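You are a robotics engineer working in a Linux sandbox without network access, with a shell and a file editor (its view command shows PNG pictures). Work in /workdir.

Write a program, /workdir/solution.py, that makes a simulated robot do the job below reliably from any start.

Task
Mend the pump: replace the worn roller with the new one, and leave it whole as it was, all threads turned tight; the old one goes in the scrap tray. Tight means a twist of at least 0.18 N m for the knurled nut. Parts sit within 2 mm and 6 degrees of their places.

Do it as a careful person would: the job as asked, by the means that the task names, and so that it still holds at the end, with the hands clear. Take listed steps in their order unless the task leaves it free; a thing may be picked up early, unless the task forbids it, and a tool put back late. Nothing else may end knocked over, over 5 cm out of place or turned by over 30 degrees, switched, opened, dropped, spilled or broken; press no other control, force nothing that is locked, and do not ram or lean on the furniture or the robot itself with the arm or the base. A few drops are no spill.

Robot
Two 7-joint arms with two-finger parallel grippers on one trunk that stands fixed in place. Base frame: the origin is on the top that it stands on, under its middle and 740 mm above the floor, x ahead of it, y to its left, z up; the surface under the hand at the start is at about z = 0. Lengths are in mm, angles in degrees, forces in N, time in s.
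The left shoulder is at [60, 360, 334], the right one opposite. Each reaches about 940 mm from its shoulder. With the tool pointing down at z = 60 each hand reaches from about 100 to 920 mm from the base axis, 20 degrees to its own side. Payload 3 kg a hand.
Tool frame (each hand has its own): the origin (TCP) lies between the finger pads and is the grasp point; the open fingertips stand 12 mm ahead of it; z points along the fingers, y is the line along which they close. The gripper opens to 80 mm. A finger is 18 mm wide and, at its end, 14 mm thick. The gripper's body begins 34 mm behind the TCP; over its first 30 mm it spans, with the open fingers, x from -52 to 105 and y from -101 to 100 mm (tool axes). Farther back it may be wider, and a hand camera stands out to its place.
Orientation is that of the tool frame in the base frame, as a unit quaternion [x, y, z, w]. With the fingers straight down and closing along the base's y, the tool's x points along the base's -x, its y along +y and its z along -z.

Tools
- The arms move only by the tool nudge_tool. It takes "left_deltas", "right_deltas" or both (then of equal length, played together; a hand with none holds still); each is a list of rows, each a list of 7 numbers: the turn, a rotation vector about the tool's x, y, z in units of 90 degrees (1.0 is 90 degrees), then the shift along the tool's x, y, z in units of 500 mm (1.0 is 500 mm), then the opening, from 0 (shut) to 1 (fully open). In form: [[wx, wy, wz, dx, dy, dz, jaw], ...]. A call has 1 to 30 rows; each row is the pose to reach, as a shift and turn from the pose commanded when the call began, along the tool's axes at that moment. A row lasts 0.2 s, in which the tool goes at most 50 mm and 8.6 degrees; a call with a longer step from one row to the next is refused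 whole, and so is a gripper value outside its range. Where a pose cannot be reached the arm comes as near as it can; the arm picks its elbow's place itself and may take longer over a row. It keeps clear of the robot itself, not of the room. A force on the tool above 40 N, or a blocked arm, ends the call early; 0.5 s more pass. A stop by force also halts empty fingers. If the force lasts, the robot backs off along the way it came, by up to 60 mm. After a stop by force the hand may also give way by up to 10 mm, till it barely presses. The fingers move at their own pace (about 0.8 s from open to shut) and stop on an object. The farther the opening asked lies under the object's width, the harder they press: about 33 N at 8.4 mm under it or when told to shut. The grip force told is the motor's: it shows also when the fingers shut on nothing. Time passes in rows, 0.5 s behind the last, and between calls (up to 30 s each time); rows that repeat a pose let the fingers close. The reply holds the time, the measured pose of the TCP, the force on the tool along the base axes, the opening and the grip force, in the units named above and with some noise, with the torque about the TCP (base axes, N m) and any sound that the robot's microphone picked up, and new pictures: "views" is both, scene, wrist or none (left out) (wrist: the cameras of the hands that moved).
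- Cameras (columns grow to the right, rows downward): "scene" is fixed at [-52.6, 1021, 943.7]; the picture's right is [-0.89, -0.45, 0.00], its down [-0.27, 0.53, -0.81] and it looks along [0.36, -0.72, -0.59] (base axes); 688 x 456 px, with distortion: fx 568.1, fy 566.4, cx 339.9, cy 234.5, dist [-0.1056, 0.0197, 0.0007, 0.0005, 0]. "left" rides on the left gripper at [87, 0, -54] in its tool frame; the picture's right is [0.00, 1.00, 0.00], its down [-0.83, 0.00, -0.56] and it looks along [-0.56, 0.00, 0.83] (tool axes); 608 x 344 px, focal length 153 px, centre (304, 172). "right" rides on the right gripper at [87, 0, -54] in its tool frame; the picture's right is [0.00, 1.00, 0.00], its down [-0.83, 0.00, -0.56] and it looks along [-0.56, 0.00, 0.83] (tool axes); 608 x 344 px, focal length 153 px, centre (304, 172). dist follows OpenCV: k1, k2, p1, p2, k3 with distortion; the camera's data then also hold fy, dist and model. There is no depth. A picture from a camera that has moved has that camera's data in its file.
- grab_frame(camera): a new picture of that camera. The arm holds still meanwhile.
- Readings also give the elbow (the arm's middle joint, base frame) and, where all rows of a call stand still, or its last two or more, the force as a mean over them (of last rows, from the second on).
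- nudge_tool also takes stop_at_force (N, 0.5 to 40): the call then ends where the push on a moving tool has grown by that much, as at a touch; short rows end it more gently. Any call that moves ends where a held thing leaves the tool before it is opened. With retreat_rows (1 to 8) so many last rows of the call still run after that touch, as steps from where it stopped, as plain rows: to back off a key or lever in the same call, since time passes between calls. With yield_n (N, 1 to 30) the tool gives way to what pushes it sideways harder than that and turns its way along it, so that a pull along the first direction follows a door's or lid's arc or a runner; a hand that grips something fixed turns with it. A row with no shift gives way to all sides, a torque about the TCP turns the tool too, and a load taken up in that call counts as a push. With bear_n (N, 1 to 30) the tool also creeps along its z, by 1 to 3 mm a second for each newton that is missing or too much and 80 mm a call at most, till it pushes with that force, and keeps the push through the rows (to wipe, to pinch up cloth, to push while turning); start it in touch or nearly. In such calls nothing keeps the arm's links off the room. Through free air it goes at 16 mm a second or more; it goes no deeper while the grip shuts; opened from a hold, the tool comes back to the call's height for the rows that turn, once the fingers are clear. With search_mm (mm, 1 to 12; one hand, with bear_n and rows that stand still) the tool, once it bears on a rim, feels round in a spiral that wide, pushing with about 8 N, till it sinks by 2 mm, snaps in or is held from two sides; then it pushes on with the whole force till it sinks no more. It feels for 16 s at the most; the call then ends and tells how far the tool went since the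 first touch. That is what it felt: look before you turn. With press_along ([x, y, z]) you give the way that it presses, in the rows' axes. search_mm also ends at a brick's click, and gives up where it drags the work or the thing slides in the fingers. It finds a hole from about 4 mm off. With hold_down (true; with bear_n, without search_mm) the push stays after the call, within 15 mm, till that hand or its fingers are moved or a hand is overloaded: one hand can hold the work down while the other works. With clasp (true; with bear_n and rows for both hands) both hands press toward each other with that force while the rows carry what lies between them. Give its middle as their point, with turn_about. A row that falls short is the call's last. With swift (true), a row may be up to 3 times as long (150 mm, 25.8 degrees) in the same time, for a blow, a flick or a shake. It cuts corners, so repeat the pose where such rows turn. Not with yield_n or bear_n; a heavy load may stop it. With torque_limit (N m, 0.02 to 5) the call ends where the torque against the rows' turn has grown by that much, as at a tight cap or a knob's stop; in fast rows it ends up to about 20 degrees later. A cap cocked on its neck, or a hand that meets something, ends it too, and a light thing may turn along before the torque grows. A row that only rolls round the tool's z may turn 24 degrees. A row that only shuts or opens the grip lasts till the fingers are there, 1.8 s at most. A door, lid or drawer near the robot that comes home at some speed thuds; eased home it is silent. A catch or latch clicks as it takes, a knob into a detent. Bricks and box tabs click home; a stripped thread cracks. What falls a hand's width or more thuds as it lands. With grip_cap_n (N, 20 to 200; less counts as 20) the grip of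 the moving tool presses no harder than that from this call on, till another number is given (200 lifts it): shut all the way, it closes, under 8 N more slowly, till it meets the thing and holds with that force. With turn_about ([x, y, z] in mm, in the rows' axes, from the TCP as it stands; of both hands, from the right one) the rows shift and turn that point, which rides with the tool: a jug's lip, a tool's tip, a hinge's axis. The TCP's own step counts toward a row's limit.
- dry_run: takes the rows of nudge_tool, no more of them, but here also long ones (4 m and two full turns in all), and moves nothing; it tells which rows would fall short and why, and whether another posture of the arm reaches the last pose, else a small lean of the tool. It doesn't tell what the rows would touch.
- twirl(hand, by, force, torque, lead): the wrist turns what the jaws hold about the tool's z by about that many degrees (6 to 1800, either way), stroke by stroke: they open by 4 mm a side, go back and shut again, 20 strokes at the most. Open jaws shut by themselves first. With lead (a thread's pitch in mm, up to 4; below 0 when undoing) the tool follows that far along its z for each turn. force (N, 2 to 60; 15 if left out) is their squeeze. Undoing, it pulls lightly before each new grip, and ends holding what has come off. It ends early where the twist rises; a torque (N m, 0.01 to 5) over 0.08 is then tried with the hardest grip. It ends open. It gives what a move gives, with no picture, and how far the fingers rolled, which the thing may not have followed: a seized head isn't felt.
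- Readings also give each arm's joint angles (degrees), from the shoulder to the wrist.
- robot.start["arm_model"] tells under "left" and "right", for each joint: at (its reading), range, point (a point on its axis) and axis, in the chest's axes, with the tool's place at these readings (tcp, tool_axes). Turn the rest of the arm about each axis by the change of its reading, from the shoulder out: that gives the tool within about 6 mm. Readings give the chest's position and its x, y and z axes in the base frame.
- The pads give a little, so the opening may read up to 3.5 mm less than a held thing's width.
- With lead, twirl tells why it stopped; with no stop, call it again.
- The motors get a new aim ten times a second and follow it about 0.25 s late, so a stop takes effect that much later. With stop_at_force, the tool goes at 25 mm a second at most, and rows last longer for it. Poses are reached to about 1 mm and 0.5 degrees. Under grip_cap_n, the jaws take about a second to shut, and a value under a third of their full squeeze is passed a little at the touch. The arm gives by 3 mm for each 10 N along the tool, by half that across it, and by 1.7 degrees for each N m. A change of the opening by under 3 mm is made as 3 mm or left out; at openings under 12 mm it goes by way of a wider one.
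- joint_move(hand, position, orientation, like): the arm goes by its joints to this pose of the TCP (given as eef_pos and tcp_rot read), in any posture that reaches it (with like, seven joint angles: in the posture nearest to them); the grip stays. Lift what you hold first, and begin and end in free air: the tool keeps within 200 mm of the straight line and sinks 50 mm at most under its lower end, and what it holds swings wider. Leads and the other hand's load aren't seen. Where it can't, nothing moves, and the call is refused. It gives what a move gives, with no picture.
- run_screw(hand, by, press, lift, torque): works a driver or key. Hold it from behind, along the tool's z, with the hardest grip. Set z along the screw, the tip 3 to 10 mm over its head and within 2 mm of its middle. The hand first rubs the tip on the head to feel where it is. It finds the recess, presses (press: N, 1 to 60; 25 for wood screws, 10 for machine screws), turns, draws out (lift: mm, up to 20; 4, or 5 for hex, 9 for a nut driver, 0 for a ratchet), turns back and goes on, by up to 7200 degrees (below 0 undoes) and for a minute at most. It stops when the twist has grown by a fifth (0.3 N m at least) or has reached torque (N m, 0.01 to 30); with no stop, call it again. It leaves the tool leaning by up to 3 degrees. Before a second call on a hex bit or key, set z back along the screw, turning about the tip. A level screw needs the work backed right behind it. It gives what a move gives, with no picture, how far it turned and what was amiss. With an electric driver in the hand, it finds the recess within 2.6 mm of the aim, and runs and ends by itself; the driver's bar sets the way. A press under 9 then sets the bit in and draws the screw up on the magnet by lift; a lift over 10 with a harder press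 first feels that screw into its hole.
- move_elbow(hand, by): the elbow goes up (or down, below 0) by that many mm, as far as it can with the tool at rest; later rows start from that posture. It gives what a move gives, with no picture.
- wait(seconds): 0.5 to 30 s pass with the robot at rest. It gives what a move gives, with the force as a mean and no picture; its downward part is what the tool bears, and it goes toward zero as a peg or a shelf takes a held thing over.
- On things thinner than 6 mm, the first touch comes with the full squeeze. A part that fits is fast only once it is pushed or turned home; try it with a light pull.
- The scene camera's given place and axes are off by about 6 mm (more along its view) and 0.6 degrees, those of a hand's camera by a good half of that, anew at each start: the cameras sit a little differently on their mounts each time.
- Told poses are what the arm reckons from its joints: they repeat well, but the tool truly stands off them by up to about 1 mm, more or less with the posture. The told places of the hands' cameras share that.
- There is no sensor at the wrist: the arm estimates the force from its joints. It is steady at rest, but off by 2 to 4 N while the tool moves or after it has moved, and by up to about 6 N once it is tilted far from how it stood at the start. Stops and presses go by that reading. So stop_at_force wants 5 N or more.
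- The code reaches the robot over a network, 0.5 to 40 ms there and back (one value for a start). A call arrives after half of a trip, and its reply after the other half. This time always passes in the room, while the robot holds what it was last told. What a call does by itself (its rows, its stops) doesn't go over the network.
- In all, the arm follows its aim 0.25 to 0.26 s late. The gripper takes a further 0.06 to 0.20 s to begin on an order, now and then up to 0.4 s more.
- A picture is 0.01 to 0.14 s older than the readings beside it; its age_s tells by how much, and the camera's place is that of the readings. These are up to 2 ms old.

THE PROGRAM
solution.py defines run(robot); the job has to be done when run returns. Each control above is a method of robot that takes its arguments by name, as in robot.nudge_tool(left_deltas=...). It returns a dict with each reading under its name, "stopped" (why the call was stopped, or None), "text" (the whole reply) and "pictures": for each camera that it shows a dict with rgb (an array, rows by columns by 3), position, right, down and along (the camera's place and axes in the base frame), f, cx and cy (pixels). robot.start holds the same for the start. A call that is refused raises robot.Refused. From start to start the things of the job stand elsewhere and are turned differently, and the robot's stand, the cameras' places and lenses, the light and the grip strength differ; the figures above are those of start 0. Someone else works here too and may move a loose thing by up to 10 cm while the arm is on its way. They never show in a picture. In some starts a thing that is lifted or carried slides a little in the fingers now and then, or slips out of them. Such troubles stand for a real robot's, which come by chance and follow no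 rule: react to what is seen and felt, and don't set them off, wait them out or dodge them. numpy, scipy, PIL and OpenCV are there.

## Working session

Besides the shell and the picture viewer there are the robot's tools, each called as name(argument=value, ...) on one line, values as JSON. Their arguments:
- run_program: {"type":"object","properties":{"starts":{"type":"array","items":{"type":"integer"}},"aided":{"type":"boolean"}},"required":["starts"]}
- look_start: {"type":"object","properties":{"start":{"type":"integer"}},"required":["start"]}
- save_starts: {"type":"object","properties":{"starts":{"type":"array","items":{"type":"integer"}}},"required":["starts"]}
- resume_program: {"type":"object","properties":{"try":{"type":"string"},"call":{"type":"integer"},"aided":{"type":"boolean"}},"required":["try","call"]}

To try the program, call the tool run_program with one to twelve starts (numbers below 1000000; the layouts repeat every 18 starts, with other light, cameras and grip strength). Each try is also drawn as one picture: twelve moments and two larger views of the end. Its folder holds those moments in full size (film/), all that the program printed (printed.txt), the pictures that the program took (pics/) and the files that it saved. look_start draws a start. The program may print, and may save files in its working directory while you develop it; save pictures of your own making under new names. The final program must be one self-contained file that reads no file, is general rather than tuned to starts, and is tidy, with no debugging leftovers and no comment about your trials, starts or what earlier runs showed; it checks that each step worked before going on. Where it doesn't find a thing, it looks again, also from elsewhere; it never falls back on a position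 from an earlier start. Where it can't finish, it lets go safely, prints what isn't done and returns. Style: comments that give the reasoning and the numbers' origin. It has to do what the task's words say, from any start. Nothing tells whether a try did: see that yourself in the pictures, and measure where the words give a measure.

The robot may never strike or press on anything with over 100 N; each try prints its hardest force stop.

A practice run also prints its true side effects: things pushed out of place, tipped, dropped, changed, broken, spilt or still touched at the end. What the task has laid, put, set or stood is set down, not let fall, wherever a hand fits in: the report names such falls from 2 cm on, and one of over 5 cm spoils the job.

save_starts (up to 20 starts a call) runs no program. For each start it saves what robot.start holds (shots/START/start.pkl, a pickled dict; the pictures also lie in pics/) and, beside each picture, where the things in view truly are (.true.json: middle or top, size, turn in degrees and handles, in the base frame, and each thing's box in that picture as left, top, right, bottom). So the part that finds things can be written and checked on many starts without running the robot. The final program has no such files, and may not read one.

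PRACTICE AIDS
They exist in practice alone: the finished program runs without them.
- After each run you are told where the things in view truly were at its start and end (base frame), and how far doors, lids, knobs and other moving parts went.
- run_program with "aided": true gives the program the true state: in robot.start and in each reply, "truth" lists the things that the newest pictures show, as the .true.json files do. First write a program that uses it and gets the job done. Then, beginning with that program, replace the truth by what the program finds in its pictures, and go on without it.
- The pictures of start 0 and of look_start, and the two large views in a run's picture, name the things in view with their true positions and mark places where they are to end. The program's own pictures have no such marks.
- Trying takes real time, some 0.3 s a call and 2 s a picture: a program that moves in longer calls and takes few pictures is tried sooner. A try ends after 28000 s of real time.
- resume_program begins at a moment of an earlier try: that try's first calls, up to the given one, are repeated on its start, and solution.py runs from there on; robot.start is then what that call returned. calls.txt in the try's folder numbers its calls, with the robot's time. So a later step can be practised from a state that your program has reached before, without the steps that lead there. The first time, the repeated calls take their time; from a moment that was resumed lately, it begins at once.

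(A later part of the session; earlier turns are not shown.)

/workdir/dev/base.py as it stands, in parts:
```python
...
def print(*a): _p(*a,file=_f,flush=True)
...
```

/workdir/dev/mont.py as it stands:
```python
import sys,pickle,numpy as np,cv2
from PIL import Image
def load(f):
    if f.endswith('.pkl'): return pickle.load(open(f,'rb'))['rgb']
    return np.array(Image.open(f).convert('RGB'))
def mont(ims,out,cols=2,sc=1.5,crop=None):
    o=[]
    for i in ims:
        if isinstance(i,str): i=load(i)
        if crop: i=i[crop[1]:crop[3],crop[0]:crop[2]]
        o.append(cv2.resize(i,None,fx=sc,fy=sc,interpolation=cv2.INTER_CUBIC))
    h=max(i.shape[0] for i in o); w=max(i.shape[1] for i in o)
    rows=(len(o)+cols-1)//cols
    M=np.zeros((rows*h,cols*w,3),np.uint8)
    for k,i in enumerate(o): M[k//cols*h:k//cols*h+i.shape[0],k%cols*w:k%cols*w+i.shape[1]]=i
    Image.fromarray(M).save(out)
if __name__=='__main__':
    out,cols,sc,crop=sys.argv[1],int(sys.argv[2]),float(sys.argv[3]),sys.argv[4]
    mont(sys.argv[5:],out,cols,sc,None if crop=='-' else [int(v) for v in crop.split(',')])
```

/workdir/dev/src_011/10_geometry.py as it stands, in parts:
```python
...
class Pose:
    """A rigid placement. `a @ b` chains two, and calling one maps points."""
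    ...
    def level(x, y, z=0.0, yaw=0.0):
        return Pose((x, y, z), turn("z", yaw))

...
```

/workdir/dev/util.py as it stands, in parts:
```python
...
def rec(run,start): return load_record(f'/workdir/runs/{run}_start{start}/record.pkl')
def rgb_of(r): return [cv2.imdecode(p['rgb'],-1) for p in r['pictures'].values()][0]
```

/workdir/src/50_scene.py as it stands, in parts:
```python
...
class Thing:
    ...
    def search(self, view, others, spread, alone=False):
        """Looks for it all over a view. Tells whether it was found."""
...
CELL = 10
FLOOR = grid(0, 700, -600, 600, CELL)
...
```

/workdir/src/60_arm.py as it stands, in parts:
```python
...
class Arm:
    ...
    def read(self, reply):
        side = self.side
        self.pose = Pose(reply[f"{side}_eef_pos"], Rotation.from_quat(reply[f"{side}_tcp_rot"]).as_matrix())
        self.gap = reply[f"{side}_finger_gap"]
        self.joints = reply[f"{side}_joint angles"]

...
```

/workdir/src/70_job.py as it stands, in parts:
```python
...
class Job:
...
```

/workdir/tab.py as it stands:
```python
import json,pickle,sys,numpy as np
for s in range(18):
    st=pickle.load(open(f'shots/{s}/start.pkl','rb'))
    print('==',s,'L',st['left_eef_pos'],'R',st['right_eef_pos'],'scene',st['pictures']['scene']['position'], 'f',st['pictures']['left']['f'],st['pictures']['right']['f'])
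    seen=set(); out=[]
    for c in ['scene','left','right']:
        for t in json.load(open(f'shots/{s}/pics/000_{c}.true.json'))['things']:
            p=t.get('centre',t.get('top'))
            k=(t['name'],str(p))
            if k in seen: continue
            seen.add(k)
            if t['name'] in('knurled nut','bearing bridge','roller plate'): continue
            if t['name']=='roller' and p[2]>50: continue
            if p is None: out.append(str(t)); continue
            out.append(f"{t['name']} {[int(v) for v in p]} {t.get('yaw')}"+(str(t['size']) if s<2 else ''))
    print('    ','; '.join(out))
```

```bash
cd /workdir && dev/lg 017 46 222 252 220; echo -----; grep -n "bring\|set_aside\|pick_up\|park\|free_spot" runs/017_start41/log.txt | cut -c1-200 | tail -40
```

```text
222 363.3 . r 2 [200.2 -19. 21.6] y-157.4 t0.5 F [-0.5 -0.8 1.8] Tz 0.15 g 44.6/0 q [0 159 -5 -131] 
223 364.6 . r 4 [199.9 -19.7 56.4] y-157.4 t0.5 F [-0.6 -1.3 -1.1] Tz 0.06 g 44.6/0 q [2 161 -4 -132] 
223 364.6 = lay_down True
223 364.6 take_off roller plate
224 365.9 . r 2 [199.9 -19.7 56.4] y-157.4 t0.5 F [-0.7 -1.3 -1.1] Tz 0.06 g 31.6/0 q [2 161 -4 -132] 
224 365.9 approach pump [336.4 193.4 124.6 y-58.6 t0.2]
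225 367.6 . r 6 [199.6 -19.3 180.6] y-157.4 t0.5 F [-0.1 0.6 0.9] Tz 0.09 g 31.6/0 q [1 161 0 -135] 
226 368.6 . r 2 [199.4 -19. 214.4] y-157.4 t0.5 F [-0.2 -1.1 -0.8] Tz -0.09 g 31.6/0 q [1 160 0 -135] 
227 371.1 . joint r 0 [336.6 193.3 214.9] y-238.7 t0.2 F [0.2 -2. 1.1] Tz 0.08 g 31.6/0 q [64 -1 110 1 -58] 
228 372.2 . r 3 [336.2 192.7 179.9] y-238.7 t0.1 F [-0.9 -2.1 -0.8] Tz 0.06 g 31.6/0 q [-1 112 1 -58] 
229 372.2 = follow pump view229 ([336.2 193.3 0.4 y-88.6 t0.0] 0.81)
229 372.2 close_on roller plate [336.2 193.4 124.4 y-58.6 t0.0]
230 375.1 . r 12 stop=8.0 [336.1 193.6 124.7] y-238.6 t0.1 F [1.6 -1. -0.5] Tz 0.07 g 31.6/0 q [0 112 0 -58] 
231 376.4 . r 2 [336.1 193.6 124.8] y-238.6 t0.1 F [1.6 -1. -0.3] Tz 0.08 g 15.0/41 q [0 112 0 -58] 
231 376.4 = close_on True
232 377.5 . r 2 stop=30 [336.3 193.9 133. ] y-238.6 t0.1 F [0.5 -0.9 0.3] Tz -0.06 g 15.0/41 q [0 112 0 -58] 
232 377.5 set_aside roller plate right [336.2 193.4 102.4]
232 377.5 free_spot roller plate right [336.2 193.4 102.4] ()
232 377.5 = free_spot [520.1 -99.8 22.4 y-105.5 t0.1]
233 379.2 . r 3 [336.3 193.9 180. ] y-238.7 t0.1 F [-0.1 -0.4 -0.4] Tz 0.16 g 15.0/41 q [0 111 0 -58] 
234 380.1 . r 2 [336.4 193.9 214.7] y-238.7 t0.1 F [0.5 -0.6 -0.5] Tz 0.07 g 15.0/41 q [1 110 0 -58] 
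235 382.6 . joint r 0 [519.5 -99.7 215.4] y74.6 t0.3 F [0.6 -0.6 0.2] Tz 0.02 g 15.0/41 q [30 0 130 0 -45] 
236 384.4 . r 3 [520. -99.3 179.3] y74.3 t0.3 F [0. 0.1 0.3] Tz -0.05 g 15.0/41 q [0 131 0 -45] 
237 384.4 = follow pump view237 ([337.7 193.2 -0.4 y-88.6 t0.3] 0.71)
237 384.4 = follow scrap tray view237 ([401.3 -40.8 0.0 y89.8 t0.0] 0.79)
237 384.4 = measure_hold True view237 roller plate grip-point [0.4 0. 0.1] axis [1. 0.1 -57.3] yaw -149.1 0.83
237 384.4 lay_down roller plate [520.2 -99.6 22.1 y-104.7 t1.0]
238 385.5 . r 2 [520.8 -99.8 180.1] y75.3 t1.0 F [-1.4 -1.1 0.6] Tz 0.00 g 15.0/41 q [0 130 -1 -45] 
239 388.8 . r 15 stop=8.0 [520.2 -100.4 108. ] y75.3 t1.2 F [-1.9 -0.9 0. ] Tz 0.07 g 0.0/32 q [0 131 -2 -44] heard: thud | stopped in row 8: the held thing left the tool; the commanded pose is now the measured one
239 388.8 !! Slipped the roller plate slipped out of the fingers
241 391.3 . wait r 0 seco=2 [520.2 -100.3 108.1] y75.3 t1.2 F [-1.8 -0.9 0.3] Tz 0.07 g 0.0/32 q [0 131 -2 -44] 
243 392.6 . r 4 [519.9 -100.3 179.7] y75.2 t1.2 F [1.1 -1. 0.4] Tz -0.03 g 0.0/32 q [1 131 -2 -44] 
244 394.1 . r 5 [519.4 -100.5 330.4] y75.3 t1.2 F [0.7 -0.5 -0.1] Tz 0.09 g 0.0/32 q [1 122 -1 -45] 
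245 396.3 . joint r 0 [419.5 -200. 329.8] y0.1 t33.9 F [1. -1. 1.8] Tz 0.03 g 0.0/32 q [35 -16 124 9 18] 
246 396.3 = follow pump view246 ([336.5 192.8 -1.3 y-88.5 t0.5] 0.77)
246 396.3 = follow scrap tray view246 ([399.4 -43.2 0.0 y90.3 t0.0] 1.00)
247 398.4 . joint r 0 [420. 130.6 330.1] y0.1 t34.1 F [0.4 -1.5 0.1] Tz -0.15 g 0.0/32 q [32 18 83 17 47] 
248 398.4 = follow pump view248 ([335.4 192.9 -1.3 y-88.7 t0.5] 0.93)
248 398.4 = follow scrap tray view248 ([398.5 -41.1 0.0 y89.6 t0.0] 0.87)
249 400.6 . joint r 0 [330. -40.1 330.6] y-0.3 t33.8 F [0.7 -2.1 1.1] Tz 0.02 g 0.0/32 q [69 -28 126 18 37] 
250 400.6 = follow pump view250 ([335.9 193.4 -1.5 y-88.3 t0.4] 0.87)
250 400.6 END cpu 8
-----
125: 98  152.5  set_aside knurled nut 1 left [363.  212.5 116.8]
126: 98  152.5   free_spot knurled nut 1 left [363.  212.5 116.8] ()
127: 98  152.5   = free_spot [420.0 360.0 14.0 y75.0 t0.3]
225:183  294.2  set_aside knurled nut 2 left [395.5  84.7 116.7]
226:183  294.2   free_spot knurled nut 2 left [395.5  84.7 116.7] ()
227:183  294.2   = free_spot [280.0 -40.0 14.0 y13.8 t0.5]
259:203  326.7  set_aside bridge left [379.5 148.7 109.3]
260:203  326.7   free_spot bridge left [379.5 148.7 109.3] ()
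261:203  326.7   = free_spot [540.0 300.1 21.6 y67.9 t0.4]
292:222  355.1  set_aside roller plate left [379.3 148.7 102.1]
293:222  355.1   free_spot roller plate left [379.3 148.7 102.1] ()
294:222  355.1   = free_spot [199.8 19.4 22.2 y67.4 t0.2]
328:243  388.3   bring worn roller [ 260.7 -195.     0. ]
347:253  407.2    bring new roller [356.3 142.5  75.9] 
348:253  407.2     pick_up new roller [356.3 142.5  75.9]
366:264  423.2     set_aside new roller left [356.3 142.5  75.9]
367:264  423.2      free_spot new roller left [356.3 142.5  75.9] ()
368:264  423.2      = free_spot [380.0 -19.8 24.9 y85.3 t30.2]
381:271  437.0     pick_up new roller [356.3 142.5  75.9]
396:279  450.1     set_aside new roller left [356.3 142.5  75.9]
397:279  450.1      free_spot new roller left [356.3 142.5  75.9] ()
398:279  450.1      = free_spot [380.0 -20.5 24.9 y85.4 t29.7]
411:286  463.7     pick_up new roller [356.3 142.5  75.9]
427:295  477.3     set_aside new roller left [356.3 142.5  75.9]
428:295  477.3      free_spot new roller left [356.3 142.5  75.9] ()
429:295  477.3      = free_spot [380.0 -19.9 25.5 y85.2 t29.7]
442:302  490.9     pick_up new roller [356.3 142.5  75.9]
457:310  503.8     set_aside new roller left [356.3 142.5  75.9]
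458:310  503.8      free_spot new roller left [356.3 142.5  75.9] ()
459:310  503.8      = free_spot [380.0 -20.2 24.8 y85.2 t30.1]
```

```bash
cd /workdir && ls runs/017_start38 runs/017_start38/film; cat runs/017_start38/printed.txt | tail -20; grep -n "set_aside\|free_spot" runs/017_start38/log.txt | cut -c1-160; python3 - <<'E'
exec(open('dev/util.py').read())
R=rec('017',38)
last=None
for i,(n,k,r) in enumerate(R):
    for t in r.get('truth') or []:
        if t['name']=='leaflet':
            s=(t.get('centre'),t.get('yaw'),t.get('size'),t.get('tilt'))
            if s!=last: print(i,n,s); last=s
E
```

```text
runs/017_start38:
calls.txt
film
film.png
log.txt
pics
printed.txt
record.pkl
solution.py

runs/017_start38/film:
00_0s.png
01_23s.png
02_61s.png
03_86s.png
04_111s.png
05_141s.png
06_199s.png
07_248s.png
08_309s.png
09_382s.png
10_530s.png
11_606s.png
Not done: the right arm met something on its way
136:106  170.1  set_aside knurled nut 1 right [175.1 187.4 116.9]
137:106  170.1   free_spot knurled nut 1 right [175.1 187.4 116.9] ()
138:106  170.1   = free_spot [400.0 -60.0 14.0 y-153.6 t0.0]
234:191  312.1  set_aside knurled nut 2 right [264.8  90.8 117.1]
235:191  312.1   free_spot knurled nut 2 right [264.8  90.8 117.1] ()
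236:191  312.1   = free_spot [360.0 -140.0 14.0 y-98.7 t0.2]
268:212  345.1  set_aside bridge right [220.  139.3 109.1]
269:212  345.1   free_spot bridge right [220.  139.3 109.1] ()
270:212  345.1   = free_spot [440.1 -160.1 22.5 y-47.2 t0.1]
304:232  382.8  set_aside roller plate right [219.9 138.9 102.4]
305:232  382.8   free_spot roller plate right [219.9 138.9 102.4] ()
306:232  382.8   = free_spot [580.1 -120.4 22.3 y-80.2 t0.3]
355:258  428.4    set_aside worn roller left [ 207.  -158.7    0. ]
356:258  428.4     free_spot worn roller left [ 207.  -158.7    0. ] ()
357:258  428.4     = free_spot [300.4 -40.5 25.1 y-51.9 t0.2]
0 start ([508.0, 152.0, 133.0], -78.0, [420.0, 193.0, 265.0], 0)
246 joint_move ([490.0, 193.0, 133.0], -78.0, [420.0, 193.0, 265.0], 0)
371 joint_move ([470.0, 237.0, 133.0], -76.0, [420.0, 193.0, 265.0], 0)
```

View /workdir/runs/017_start38/film/11_606s.png

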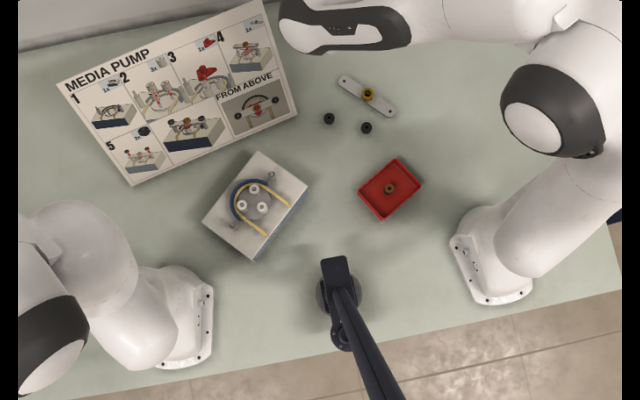

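View /workdir/runs/017_start38/film/09_382s.png

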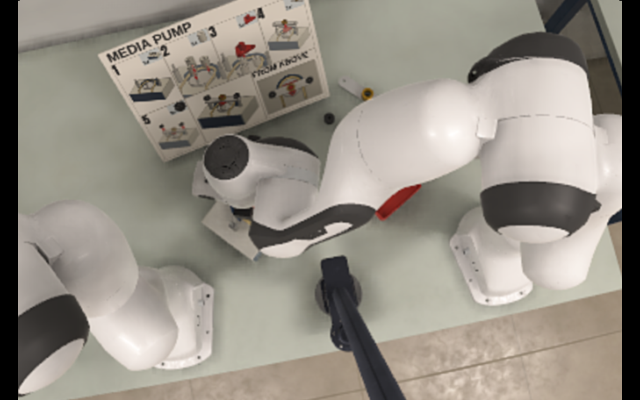

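```bash
cd /workdir && dev/lg 017 38 230 250 200
```

```text
230 380.5 . r 12 stop=8.0 [220.2 138.7 124.4] y-197.2 t0.4 F [-0.5 -0.3 1.8] Tz 0.11 g 31.6/0 q [3 133 -1 -90] 
231 381.8 . r 2 [220.3 138.7 124.7] y-197.2 t0.4 F [-0.9 -0.6 1.4] Tz 0.09 g 15.1/31 q [3 133 -1 -90] 
231 381.8 = close_on True
232 382.8 . r 2 stop=30 [219.9 138.3 132.5] y-197.2 t0.4 F [0.1 -1.4 -1.6] Tz 0.12 g 15.1/30 q [3 133 -1 -90] 
232 382.8 set_aside roller plate right [219.9 138.9 102.4]
232 382.8 free_spot roller plate right [219.9 138.9 102.4] ()
232 382.8 = free_spot [580.1 -120.4 22.3 y-80.2 t0.3]
233 384.6 . r 3 [219.3 138.3 179.9] y-197.2 t0.4 F [0.2 -0.7 -0.2] Tz 0.19 g 15.1/31 q [4 132 0 -90] 
234 386.1 . r 5 [219.3 137.9 331.2] y-197.2 t0.4 F [0.8 -0.5 -0.7] Tz -0.07 g 15.1/31 q [5 123 1 -91] 
235 388.8 . joint r 0 [579.9 -120. 330.2] y-260.2 t0.5 F [1.2 -0.4 -1.1] Tz 0.02 g 15.1/31 q [26 -1 113 0 -75] 
236 391.5 . r 7 [580.4 -120.3 179.8] y-260.3 t0.2 F [0. -0.3 0.9] Tz 0.07 g 15.1/31 q [0 122 0 -75] 
237 391.5 = follow pump view237 ([212.3 146.3 -2.3 y-47.5 t0.5] 0.79)
237 391.5 = follow scrap tray view237 ([205.9 -158.1 0.0 y119.8 t0.0] 0.62)
237 391.5 = measure_hold True view237 roller plate grip-point [0.1 -0. -0.3] axis [0.6 0.2 -57.3] yaw -149.7 0.85
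237 391.5 lay_down roller plate [579.9 -119.9 21.7 y-79.8 t0.6]
238 392.5 . r 2 [580.4 -120.8 180.6] y-259.7 t0.7 F [-0.3 -0.2 -0.1] Tz -0.09 g 15.1/31 q [0 122 -1 -75] 
239 399.0 . r 15 stop=8.0 [579.8 -120.4 31.2] y-259.8 t0.6 F [-1.1 -0.5 1.5] Tz 0.12 g 15.1/31 q [0 120 -2 -74] 
240 401.1 . r 13 stop=6 [580.4 -119.5 22.7] y-259.7 t0.4 F [0. -1.7 -1.4] Tz 0.09 g 15.1/30 q [1 120 -2 -74] stopped in row 8: TOUCH
240 401.1 release roller plate
241 402.2 . r 2 [579.6 -119.6 23.1] y-259.8 t0.7 F [-0.2 -0.2 -0.5] Tz 0.13 g 31.9/0 q [0 120 -2 -74] 
242 403.5 . r 4 [580. -119.2 57.8] y-259.7 t0.7 F [0.8 -1.1 0. ] Tz 0.02 g 31.9/0 q [1 121 -2 -74] 
242 403.5 = lay_down True
242 403.5 take_off worn roller
243 404.4 . r 2 [580. -119.2 57.8] y-259.8 t0.7 F [0.8 -1.1 -0.1] Tz 0.02 g 35.1/0 q [1 121 -2 -74] 
243 404.4 approach pump [195.5 129.9 98.8 y-137.5 t0.5]
244 406.1 . r 6 [579.4 -119.8 180.1] y-259.7 t0.8 F [-0.7 0.8 -1.8] Tz 0.03 g 35.1/0 q [2 122 -2 -74] 
245 407.0 . r 2 [579.7 -119.5 215. ] y-259.8 t0.7 F [1.8 -0.9 -1.2] Tz 0.01 g 35.1/0 q [2 121 -2 -74] 
246 410.2 . joint r 0 [196. 130.3 215.5] y42.5 t0.3 F [2.8 -0.6 1. ] Tz 0.08 g 35.1/0 q [66 9 134 0 32] 
247 411.3 . r 3 [195.1 129.7 179.9] y42.5 t1.0 F [-1.6 0.4 0.5] Tz 0.01 g 35.1/0 q [3 135 1 31] 
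248 411.3 = follow pump view248 ([214.8 146.2 -2.2 y-49.5 t0.4] 0.29)
248 411.3 = search pump view248 False [212.3 146.3 -2.3 y-47.5 t0.5]
248 411.3 = follow pump view248 ([214.8 146.2 -2.2 y-49.5 t0.4] 0.29)
248 411.3 = search pump view248 False [212.3 146.3 -2.3 y-47.5 t0.5]
248 411.3 find pump
249 415.7 . r 5 [194.7 129.9 330. ] y42.5 t0.8 F [-0.5 -0.5 0. ] Tz 0.11 g 35.1/0 q [4 127 2 31] 
250 417.6 . joint r 0 [420.6 -199.9 330.1] y-0.1 t33.8 F [-2.5 0.1 -1.4] Tz 0.01 g 35.1/0 q [40 -21 124 9 18] 
```

```bash
cd /workdir && python3 - <<'E'
exec(open('dev/util.py').read())
R=rec('017',53)
for i in range(117,len(R)):
    n,k,r=R[i]
    print(i,n,r.get('time_s'),[(t['name'],t.get('centre'),t.get('yaw'),t.get('tilt')) for t in r.get('truth') or [] if 'pump' in t['name'] or 'nut' in t['name']], r.get('right_joint angles'), r.get('right_elbow'), r.get('left_eef_pos'))
print(R[125][2]['text'])
print(R[125][1])
E
ls runs/017_start53/film; python3 tab.py | head -30
```

```text
117 joint_move 193.9 [('media pump', [193.0, 17.0, 65.0], -63.0, 0), ('knurled nut', [281.0, 200.0, 9.0], -178.0, 0), ('knurled nut', [224.0, -41.0, 126.0], -63.0, 0)] [60.6, -22.8, 2.3, 161.8, 1.4, 40.8, 33.8] [34.0, -399.1, 657.1] [-106.1, 788.6, 379.5]
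118 nudge_tool 195.0 [('media pump', [193.0, 17.0, 65.0], -63.0, 0), ('knurled nut', [281.0, 200.0, 9.0], -178.0, 0), ('knurled nut', [224.0, -41.0, 126.0], -63.0, 0)] [60.4, -16.9, 2.9, 163.0, 1.6, 34.1, 33.8] [50.0, -369.1, 660.0] [-106.1, 788.6, 379.5]
119 grab_frame None [('media pump', [193.0, 17.0, 65.0], -63.0, 0), ('knurled nut', [281.0, 200.0, 9.0], -178.0, 0), ('knurled nut', [224.0, -41.0, 126.0], -63.0, 0)] None None None
120 nudge_tool 196.1 [('media pump', [193.0, 17.0, 65.0], -63.0, 0), ('knurled nut', [281.0, 200.0, 9.0], -178.0, 0), ('knurled nut', [224.0, -41.0, 126.0], -63.0, 0)] [60.2, -16.7, 2.9, 162.8, 1.6, 34.1, 34.2] [49.9, -368.1, 660.1] [-106.1, 788.6, 379.5]
121 nudge_tool 198.8 [('media pump', [193.0, 17.0, 65.0], -63.0, 0), ('knurled nut', [281.0, 200.0, 9.0], -178.0, 0), ('knurled nut', [224.0, -41.0, 126.0], -63.0, 0)] [59.4, -6.9, 3.7, 163.8, 0.6, 22.9, 34.7] [77.9, -319.9, 657.9] [-106.0, 788.6, 379.5]
122 nudge_tool 200.1 [('media pump', [193.0, 17.0, 65.0], -63.0, 0), ('knurled nut', [281.0, 200.0, 9.0], -178.0, 0), ('knurled nut', [224.0, -41.0, 126.0], -63.0, 0)] [59.4, -7.0, 3.7, 163.9, 0.7, 22.9, 34.6] [77.9, -319.9, 657.9] [-106.1, 788.6, 379.5]
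123 nudge_tool 202.5 [('media pump', [193.0, 17.0, 65.0], -63.0, 0), ('knurled nut', [281.0, 200.0, 9.0], -178.0, 0), ('knurled nut', [224.0, -41.0, 127.0], 98.0, 0)] [72.5, -7.3, -10.5, 164.0, -3.6, 23.0, -122.9] [86.0, -326.0, 658.1] [-106.1, 788.6, 379.5]
124 nudge_tool 204.0 [('media pump', [193.0, 17.0, 65.0], -63.0, 0), ('knurled nut', [281.0, 200.0, 9.0], -178.0, 0), ('knurled nut', [224.0, -41.0, 127.0], 98.0, 0)] [72.4, -7.2, -10.4, 164.0, -3.6, 23.0, -123.0] [86.0, -326.0, 658.1] [-106.1, 788.6, 379.5]
125 nudge_tool 206.3 [('media pump', [207.0, 19.0, 65.0], -55.0, 0), ('knurled nut', [281.0, 200.0, 9.0], -178.0, 0), ('knurled nut', [245.0, -36.0, 127.0], 86.0, 0)] [53.6, -7.1, 10.2, 164.3, 3.3, 23.2, 33.2] [73.1, -318.1, 657.8] [-106.1, 788.6, 379.5]
126 nudge_tool 207.3 [('media pump', [211.0, 20.0, 65.0], -53.0, 0), ('knurled nut', [281.0, 200.0, 9.0], -178.0, 0), ('knurled nut', [250.0, -33.0, 127.0], 88.0, 0)] [53.1, -6.8, 10.3, 163.7, 2.3, 23.5, 33.6] [73.9, -317.0, 657.0] [-106.1, 788.6, 379.6]
127 nudge_tool 208.2 [('media pump', [212.0, 20.0, 65.0], -52.0, 0), ('knurled nut', [281.0, 200.0, 9.0], -178.0, 0), ('knurled nut', [253.0, -32.0, 127.0], 89.0, 0)] [53.4, -7.4, 10.2, 163.2, 3.0, 23.2, 33.4] [72.1, -319.0, 658.2] [-106.0, 788.6, 379.5]
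128 nudge_tool 209.2 [('media pump', [212.0, 20.0, 65.0], -52.0, 0), ('knurled nut', [281.0, 200.0, 9.0], -178.0, 0), ('knurled nut', [253.0, -32.0, 127.0], 89.0, 0)] [53.7, -7.2, 9.9, 164.1, 4.1, 22.6, 31.8] [73.0, -319.0, 658.1] [-106.1, 788.6, 379.5]
129 nudge_tool 210.5 [('media pump', [212.0, 20.0, 65.0], -52.0, 0), ('knurled nut', [281.0, 200.0, 9.0], -178.0, 0), ('knurled nut', [253.0, -32.0, 127.0], 89.0, 0)] [53.7, -7.2, 9.9, 164.1, 4.1, 22.6, 31.8] [73.0, -319.0, 658.1] [-106.1, 788.6, 379.5]
time_s: 206.3
left_eef_pos: [-106.1, 788.6, 379.5]
left_tcp_rot: [-0.546, 0.838, 0.0, -0.002]
left_ft_force: [1.4, 0.7, 2.1]
left_torque: [-0.03, 0.23, -0.11]
left_finger_gap: 80.0
left_grasp_force: 0.1
left_joint angles: [-109.1, -17.1, -1.9, 130.0, -0.8, 67.2, -44.3]
left_elbow: [61.9, 346.0, 660.0]
right_eef_pos: [220.2, -44.9, 127.3]
right_tcp_rot: [-0.238, 0.971, -0.004, -0.003]
right_ft_force: [-9.4, -11.2, 0.8]
right_torque: [0.12, 0.24, 0.29]
right_finger_gap: 36.0
right_grasp_force: 0.0
right_joint angles: [53.6, -7.1, 10.2, 164.3, 3.3, 23.2, 33.2]
right_elbow: [73.1, -318.1, 657.8]
right joints allow a turn about the tool's z of: [90.0, -250.0]
chest position: [-0.1, -0.1, 333.8]
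chest axes: [[1.0, 0.0, 0.0], [0.0, 1.0, 0.0], [0.0, 0.0, 1.0]]
{'views': 'none', 'right_deltas': [[-0.0, -0.0, 0.19836347762060827, 0.0, 0.0, 0.0, 0.45], [-0.0, -0.0, 0.39672695524121654, 0.0, 0.0, 0.0, 0.45], [-0.0, -0.0, 0.5950904328618248, 0.0, 0.0, 0.0, 0.45], [-0.0, -0.0, 0.7934539104824331, 0.0, 0.0, 0.0, 0.45], [-0.0, -0.0, 0.9918173881030414, 0.0, 0.0, 0.0, 0.45], [-0.0, -0.0, 1.1901808657236497, 0.0, 0.0, 0.0, 0.45], [-0.0, -0.0, 1.3885443433442577, 0.0, 0.0, 0.0, 0.45], [-0.0, -0.0, 1.5869078209648662, 0.0, 0.0, 0.0, 0.45], [-0.0, -0.0, 1.7852712985854744, 0.0, 0.0, 0.0, 0.45]]}
00_0s.png
01_17s.png
02_30s.png
03_47s.png
04_64s.png
05_83s.png
06_95s.png
07_113s.png
08_136s.png
09_162s.png
10_181s.png
11_210s.png
== 0 L [438.3, 472.8, 362.0] R [597.9, -94.7, 345.5] scene [ -52.6 1021.   943.7] f 152.7 152.7
     media pump [278, 132, 65] -38.0[200.0, 140.0, 129.0]; roller [348, -120, 13] -138.0[21.0, 21.0, 26.0]; leaflet [610, -41, 133] -109.0[420.0, 193.0, 265.0]
== 1 L [398.8, 554.1, 419.8] R [517.0, 45.3, 367.9] scene [-135.4  853.2  637.5] f 152.7 152.7
     media pump [274, 240, 65] -72.0[200.0, 140.0, 129.0]; roller [238, -125, 13] -54.0[21.0, 21.0, 26.0]; worn roller [251, 233, 89] -72.0[21.0, 21.0, 26.0]; scrap tray [366, -33, 4] -6.0[110.0, 80.0]; leaflet [557, 266, 133] -77.0[420.0, 193.0, 265.0]; scrap tray [366, -33, 15] -6.0[120.0, 90.0, 30.0]
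== 2 L [365.9, 509.3, 327.7] R [483.5, 31.0, 368.9] scene [ 156.4 -663.5  561.9] f 152.7 152.7
     media pump [220, 139, 65] -47.0; roller [336, -82, 13] -139.0; worn roller [203, 123, 89] -47.0; scrap tray [206, -158, 4] -60.0; leaflet [508, 152, 133] -78.0
== 3 L [487.1, 339.5, 395.6] R [606.6, -125.3, 419.0] scene [  5.4  55.9 980.9] f 152.7 152.7
     media pump [298, 104, 65] -87.0; roller [261, -236, 13] 52.0; worn roller [274, 103, 89] -87.0; scrap tray [355, -183, 4] -80.0; leaflet [624, -57, 133] -83.0
== 4 L [463.9, 480.6, 318.2] R [555.4, 73.3, 340.1] scene [ 66.6 898.1 646.5] f 152.7 152.7
     media pump [340, 327, 65] -58.0; roller [348, -77, 13] -86.0; worn roller [320, 314, 89] -58.0; scrap tray [149, -32, 4] 91.0; leaflet [602, 127, 133] -94.0
== 5 L [408.3, 380.4, 382.9] R [656.0, -118.1, 335.6] scene [-44.4 640.3 721.3] f 152.7 152.7
     media pump [379, 148, 65] -76.0; roller [381, -20, 13] 64.0; worn roller [356, 142, 89] -76.0; scrap tray [260, -197, 4] -145.0; leaflet [636, -9, 133] -92.0
== 6 L [468.5, 489.0, 318.2] R [580.2, 74.3, 359.5] scene [-413.9 -435.6 1000.5] f 152.7 152.7
     media pump [283, 170, 65] -32.0; roller [265, 6, 13] 132.0; worn roller [270, 149, 89] -32.0; scrap tray [325, -133, 4] 173.0; leaflet [565, 182, 133] -102.0
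== 7 L [516.5, 366.1, 356.4] R [567.1, -114.7, 377.4] scene [ -24.2 -292.1  916.2] f 152.7 152.7
     media pump [209, 55, 65] -94.0; roller [439, 191, 13] 145.0; worn roller [185, 56, 89] -94.0; scrap tray [379, -40, 4] -34.0; leaflet [610, 147, 133] -90.0; scrap tray [379, -40, 15] -34.0
== 8 L [595.2, 264.9, 379.7] R [546.2, -248.4, 355.8] scene [  90.9   43.6 1031. ] f 152.7 152.7
     media pump [357, 19, 65] -76.0; roller [215, -4, 13] 109.0; worn roller [333, 14, 89] -76.0; scrap tray [350, -240, 4] -90.0; leaflet [605, -32, 133] -92.0; scrap tray [350, -240, 15] -90.0
== 9 L [596.5, 108.2, 320.1] R [418.6, -366.2, 420.4] scene [-141.9  737.1  344.1] f 152.7 152.7
     media pump [157, -69, 65] -105.0; roller [403, 99, 13] 162.0; worn roller [134, -63, 89] -105.0; scrap tray [393, 2, 4] 154.0; leaflet [603, 130, 133] -89.0; scrap tray [393, 2, 15] 154.0
== 10 L [415.0, 500.1, 409.2] R [543.2, 35.9, 387.5] scene [ -62.5 -345.   716. ] f 152.7 152.7
     media pump [336, 194, 65] -88.0; roller [184, 199, 13] 45.0; worn roller [312, 193, 89] -88.0; scrap tray [400, -40, 4] -90.0; leaflet [587, 185, 133] -86.0; scrap tray [400, -40, 15] -90.0
== 11 L [527.7, 309.5, 329.7] R [660.4, -172.2, 353.9] scene [   61.8 -1045.6   675.3] f 152.7 152.7
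     media pump [255, 75, 65] -115.0; roller [253, -124, 13] -140.0; scrap tray [400, -190, 4] -90.0; leaflet [567, 119, 133] -70.0; scrap tray [400, -190, 15] -90.0
== 12 L [578.7, 242.3, 318.3] R [659.6, -184.7, 388.7] scene [268.3 808.  414.4] f 152.7 152.7
     media pump [299, 28, 65] -108.0; worn roller [276, 36, 89] -108.0; leaflet [578, 15, 133] -100.0
== 13 L [487.4, 462.4, 315.3] R [577.5, -98.4, 321.1] scene [  -9.1  239.3 1017.8] f 152.7 152.7
     media pump [307, 122, 65] -97.0; roller [174, 0, 13] 176.0; worn roller [283, 125, 89] -97.0; scrap tray [228, -158, 4] 130.0; leaflet [577, 10, 133] -90.0
== 14 L [396.9, 513.3, 317.3] R [534.4, 39.5, 345.9] scene [-53.8 733.6 763.3] f 152.7 152.7
     media pump [356, 342, 65] -74.0; roller [389, 4, 13] 85.0; worn roller [333, 335, 89] -74.0; scrap tray [269, 96, 4] 169.0; leaflet [620, 252, 133] -74.0; scrap tray [269, 96, 15] 169.0
```

```bash
cd /workdir
cat dev/replay.py; ls dev; cat dev/mont.py; grep -h "measure_hold" runs/017_start*/log.txt | awk '{print}' | sed -E 's/ +/ /g' | python3 -c "
import sys,re
for l in sys.stdin:
    m=re.search(r'(True|False) view\d+ (.*) grip-point \[(.*)\] axis \[(.*)\] yaw (\S+) (\S+)',l)
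    g=[float(x) for x in m[3].split()]; a=[float(x) for x in m[4].split()]
    if m[1]=='False' or max(map(abs,g))>1.2 or abs(a[0])>3: print(l.strip()[:150])
" | head -50
```

```text
base.py
dims.pkl
dims.py
dims2.py
exp012.py
hooks.py
lg
mont.py
reach.py
src_011
util.py
import sys,pickle,numpy as np,cv2
from PIL import Image
def load(f):
    if f.endswith('.pkl'): return pickle.load(open(f,'rb'))['rgb']
    return np.array(Image.open(f).convert('RGB'))
def mont(ims,out,cols=2,sc=1.5,crop=None):
    o=[]
    for i in ims:
        if isinstance(i,str): i=load(i)
        if crop: i=i[crop[1]:crop[3],crop[0]:crop[2]]
        o.append(cv2.resize(i,None,fx=sc,fy=sc,interpolation=cv2.INTER_CUBIC))
    h=max(i.shape[0] for i in o); w=max(i.shape[1] for i in o)
    rows=(len(o)+cols-1)//cols
    M=np.zeros((rows*h,cols*w,3),np.uint8)
    for k,i in enumerate(o): M[k//cols*h:k//cols*h+i.shape[0],k%cols*w:k%cols*w+i.shape[1]]=i
    Image.fromarray(M).save(out)
if __name__=='__main__':
    out,cols,sc,crop=sys.argv[1],int(sys.argv[2]),float(sys.argv[3]),sys.argv[4]
    mont(sys.argv[5:],out,cols,sc,None if crop=='-' else [int(v) for v in crop.split(',')])
263 434.8 = measure_hold False view263 worn roller grip-point [-0.7 -0. 0.1] axis [ 0.2 0. -57.3] yaw -269.8 0.47
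315 514.8 = measure_hold False view315 worn roller grip-point [-0.1 0. -0.4] axis [ -0.1 0.2 -57.3] yaw -269.9 0.53
303 499.2 = measure_hold True view303 new roller grip-point [-2.3 -0.1 0.8] axis [ -0.4 -0.2 -57.3] yaw -135.1 0.93
311 506.9 = measure_hold True view311 new roller grip-point [-2.5 -0. 1.2] axis [ -0.4 -0.2 -57.3] yaw -135.1 0.90
388 623.8 = measure_hold True view388 knurled nut 1 grip-point [-0.9 -0.3 1.4] axis [ -0. -0. -57.3] yaw 75.5 0.87
109 181.7 = measure_hold True view109 knurled nut 1 grip-point [-1.4 0.1 0.2] axis [ 0.3 0.2 -57.3] yaw -163.7 0.90
347 559.5 = measure_hold True view347 knurled nut 1 grip-point [-1.6 -0. 0. ] axis [ -0.1 0.1 -57.3] yaw -120.0 0.83
464 742.7 = measure_hold True view464 knurled nut 2 grip-point [-1.4 -0. 1.2] axis [ -0.4 0. -57.3] yaw -164.8 0.74
266 425.1 = measure_hold True view266 new roller grip-point [-0.6 0. -0.1] axis [ 29.3 0.3 -49.2] yaw -90.2 0.76
281 451.9 = measure_hold True view281 new roller grip-point [ 0.1 -0. 0.5] axis [ 28.9 0.4 -49.5] yaw -90.0 0.89
297 479.1 = measure_hold True view297 new roller grip-point [-0.7 0. 0.4] axis [ 28.7 0.1 -49.6] yaw -89.6 0.73
312 505.6 = measure_hold True view312 new roller grip-point [1.2 0. 2.5] axis [ 30.8 0.3 -48.3] yaw -89.9 0.80
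322 527.7 = measure_hold True view322 bridge grip-point [ 0.4 0.1 -1.6] axis [ 0.7 -0.1 -57.3] yaw -89.9 0.95
348 563.7 = measure_hold True view348 knurled nut 1 grip-point [-1.3 0.2 -0.3] axis [ -0.6 -0.1 -57.3] yaw -104.9 0.85
465 737.9 = measure_hold True view465 knurled nut 2 grip-point [-1.3 0.2 0. ] axis [ -0.6 0.2 -57.3] yaw -149.8 0.79
297 491.2 = measure_hold True view297 roller plate grip-point [ 0.8 -0.1 -1.3] axis [ 1.1 0. -57.3] yaw 90.0 0.82
472 760.6 = measure_hold True view472 knurled nut 2 grip-point [-1.3 -0.1 -0. ] axis [ 0.2 -0.3 -57.3] yaw 45.0 0.90
111 178.2 = measure_hold True view111 knurled nut 1 grip-point [-1.3 0.3 -0.3] axis [ 0.3 0.3 -57.3] yaw -169.0 0.70
233 379.4 = measure_hold True view233 roller plate grip-point [ 0.1 -0.1 -1.6] axis [ 0.7 -0.2 -57.3] yaw -150.2 0.79
389 613.8 = measure_hold True view389 knurled nut 1 grip-point [-1.4 -0.1 0.4] axis [ 0.5 0.5 -57.3] yaw -165.1 0.90
105 157.7 = measure_hold True view105 knurled nut 1 grip-point [-1.3 -0.1 0.1] axis [ 0.2 -0.1 -57.3] yaw -10.6 0.87
250 400.9 = measure_hold False view250 worn roller grip-point [ 0.4 0. -0. ] axis [ 0.1 -0.2 -57.3] yaw -269.9 0.55
363 557.9 = measure_hold True view363 knurled nut 1 grip-point [ 0.1 -0.1 1.5] axis [ -0.1 -0.2 -57.3] yaw -105.3 0.73
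371 565.5 = measure_hold True view371 knurled nut 1 grip-point [-1. -0.3 1.7] axis [ -0.6 -0.3 -57.3] yaw -105.3 0.77
306 497.9 = measure_hold True view306 new roller grip-point [ 1.5 -0.1 0.5] axis [ 1.3 -0.2 -57.3] yaw -105.0 0.87
384 612.9 = measure_hold True view384 knurled nut 1 grip-point [-1.3 0. 1. ] axis [ -0.1 0.2 -57.3] yaw -164.6 0.88
108 173.5 = measure_hold False view108 knurled nut 1 grip-point [-0. 0. 0.] axis [ -0.1 -0.1 -57.3] yaw -158.4 0.40cat: dev/replay.py: No such file or directory
```

```bash
cd /workdir && cat > dev/replay.py <<'E'
"""offline replay of a recorded try with the present source, up to where it diverges"""
exec(open('/workdir/dev/util.py').read())
class Stop(Exception): pass
class Replay:
    class Refused(Exception): pass
    def __init__(s,R,upto=None): s.R,s.i,s.start,s.upto=R,0,R[0][2],upto or len(R)-1
    def __getattr__(s,name):
        def call(**kw):
            if s.i>=s.upto or s.R[s.i+1][0]!=name: raise Stop(s.i)
            s.i+=1; r=dict(s.R[s.i][2])
            if 'refused' in r: raise s.Refused(r['refused'])
            r['pictures']={c:{**p,'rgb':cv2.imdecode(p['rgb'],-1)} for c,p in r['pictures'].items()}
            return r
        return call
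def replay(run,start,upto=None,fn='mend'):
    robot=Replay(rec(run,start),upto); job=Job(robot)
    try: getattr(job,fn)()
    except (Stop,Trouble) as e: pass
    return job,robot
def truth(R,i,name):
    for j in range(i,-1,-1):
        for t in R[j][2].get('truth') or []:
            if t['name']==name: return t
E
cat > /tmp/a.py <<'E'
exec(open('/workdir/dev/replay.py').read())
from multiprocessing import Pool
def one(s):
    job,robot=replay('017',s,fn='survey')
    L=None
    for i in range(robot.i,-1,-1):
        L=L or truth(robot.R,i,'leaflet')
    pickle.dump((job.scene.free,L,job.scene.pump.pose.p,job.scene.pump.pose.yaw),open(f'/tmp/free{s}.pkl','wb'))
    sc=4
    im=cv2.resize((job.scene.free*200+30).astype(np.uint8),None,fx=sc,fy=sc,interpolation=cv2.INTER_NEAREST); im=np.dstack([im]*3)
    def px(p): return np.round(((p[...,:2]-FLOOR[0,0,:2])/CELL+.5)*sc)[...,::-1].astype(np.int32)
    P=Pose.level(*L['centre'][:2],0,L['yaw'])([(x,y,0) for x,y in ((-210,-96.5),(210,-96.5),(210,96.5),(-210,96.5))])
    cv2.polylines(im,[px(P)],True,(255,0,0))
    P=job.scene.pump.pose([(x,y,0) for x,y in ((-100,-70),(100,-70),(100,70),(-100,70))]); cv2.polylines(im,[px(P)],True,(0,0,255))
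    return np.ascontiguousarray(im[::-1,::-1])
S=[36,38,39,40,41,42,45,46,47,48,49,53]
with Pool(6) as p: ims=p.map(one,S)
mont(ims,'/tmp/m.png',3,1)
E
nproc; python3 /tmp/a.py
```

```text
2
```

View /tmp/m.png

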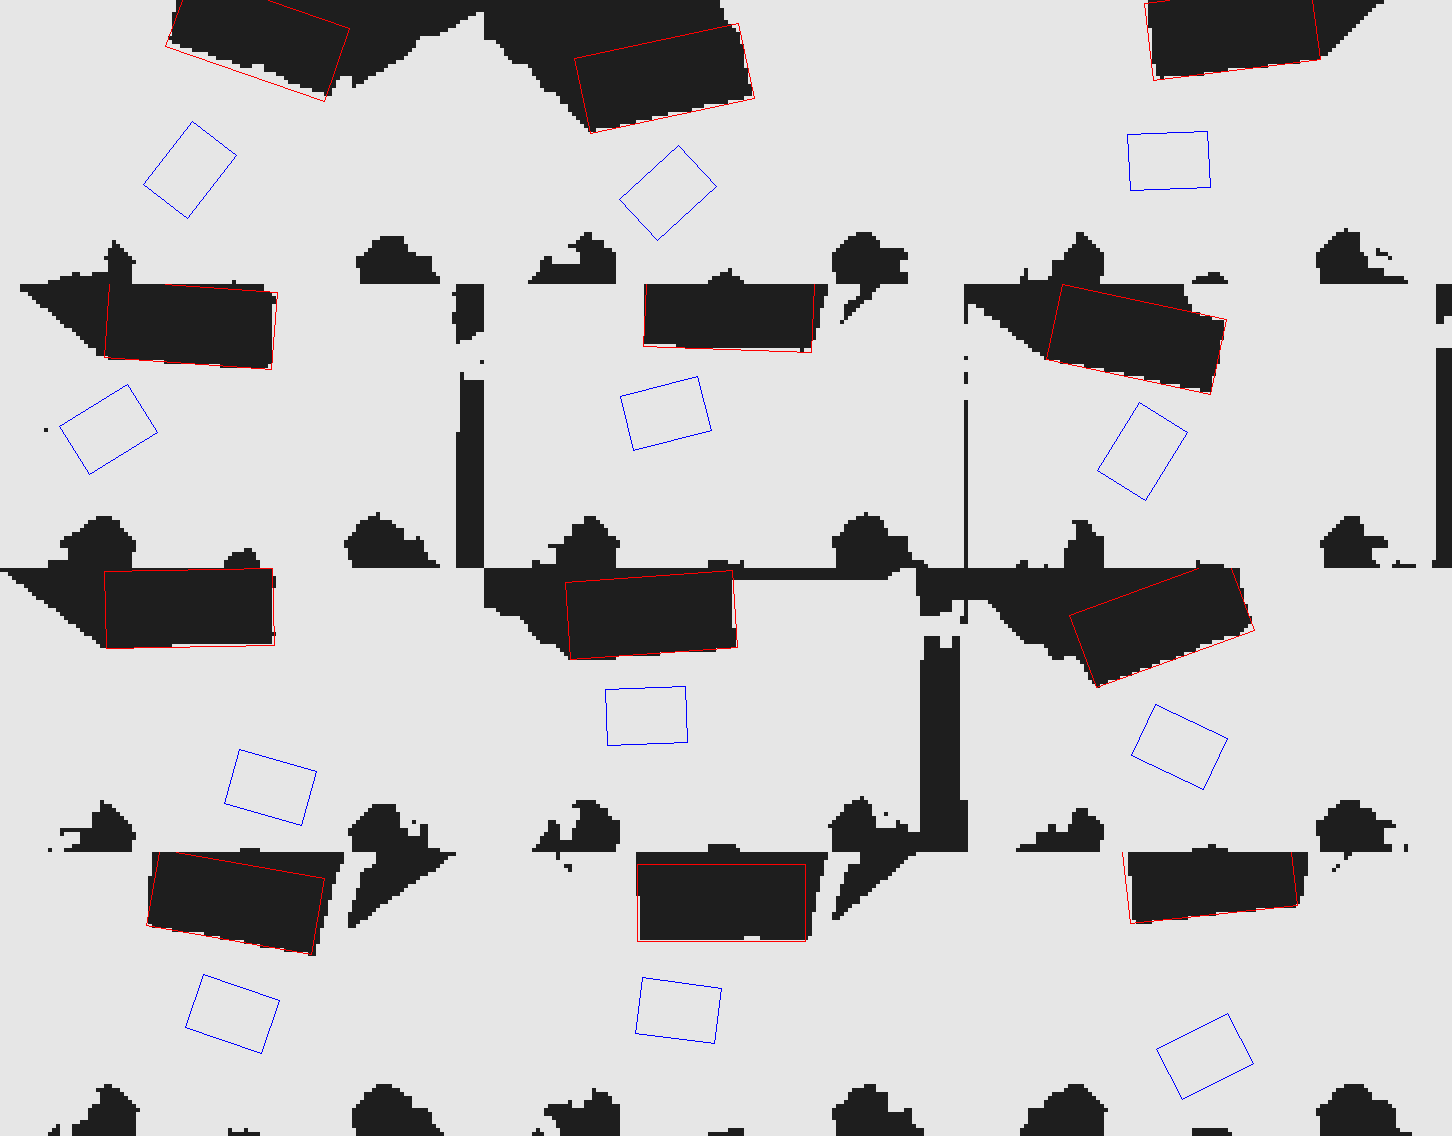

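```bash
cd /workdir && python3 - <<'E'
exec(open('dev/util.py').read())
R=rec('017',46)
for i in range(236,243):
    n,k,r=R[i]
    print(i,n,r.get('time_s'),[(t['name'],t.get('centre'),t.get('yaw'),t.get('tilt'),t.get('size')) for t in r.get('truth') or [] if 'plate' in t['name']])
print(R[239][2]['text'][-400:])
print(R[241][2]['truth'][0])
mont([rgb_of(R[i][2]) for i in (237,240)],'/tmp/m.png',2,1.2)
E
cat runs/017_start46/printed.txt; ls runs/017_start46; grep -l "left the tool" runs/*/log.txt
```

```text
236 nudge_tool 384.4 [('roller plate', [516.0, -95.0, 170.0], -135.0, 0, [57.0, 51.0, 27.0])]
237 grab_frame None [('roller plate', [516.0, -95.0, 170.0], -135.0, 0, [57.0, 51.0, 27.0])]
238 nudge_tool 385.5 [('roller plate', [516.0, -96.0, 171.0], -134.0, 1, [57.0, 51.0, 27.0])]
239 nudge_tool 388.8 [('roller plate', [526.0, -127.0, 16.0], 175.0, 6, [57.0, 51.0, 27.0])]
240 grab_frame None [('roller plate', [527.0, -128.0, 16.0], 174.0, 2, [57.0, 51.0, 27.0])]
241 wait 391.3 [('roller plate', [529.0, -130.0, 14.0], 173.0, 0, [57.0, 51.0, 27.0])]
242 grab_frame None [('roller plate', [529.0, -130.0, 14.0], 173.0, 0, [57.0, 51.0, 27.0])]
es: [29.5, 18.7, 0.0, 131.2, -1.8, 30.9, -44.1]
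right_elbow: [216.0, -272.0, 607.0]
right joints allow a turn about the tool's z of: [200.0, -200.0]
chest position: [-0.3, 0.0, 334.1]
chest axes: [[1.0, 0.0, 0.0], [0.0, 1.0, 0.0], [0.0, 0.0, 1.0]]
heard: thud
stops so far: 1, the hardest at 40 N
stopped in row 8 (right hand): the held thing left the tool; the commanded pose is now the measured one
{'name': 'media pump', 'centre': [336.0, 194.0, 65.0], 'size': [200.0, 140.0, 129.0], 'yaw': -88.0, 'tilt': 0, 'foot_top_z': [0.0, 129.0]}
Not done: the roller plate slipped out of the fingers
calls.txt
film
film.png
log.txt
pics
printed.txt
record.pkl
solution.py
runs/017_start46/log.txt
```

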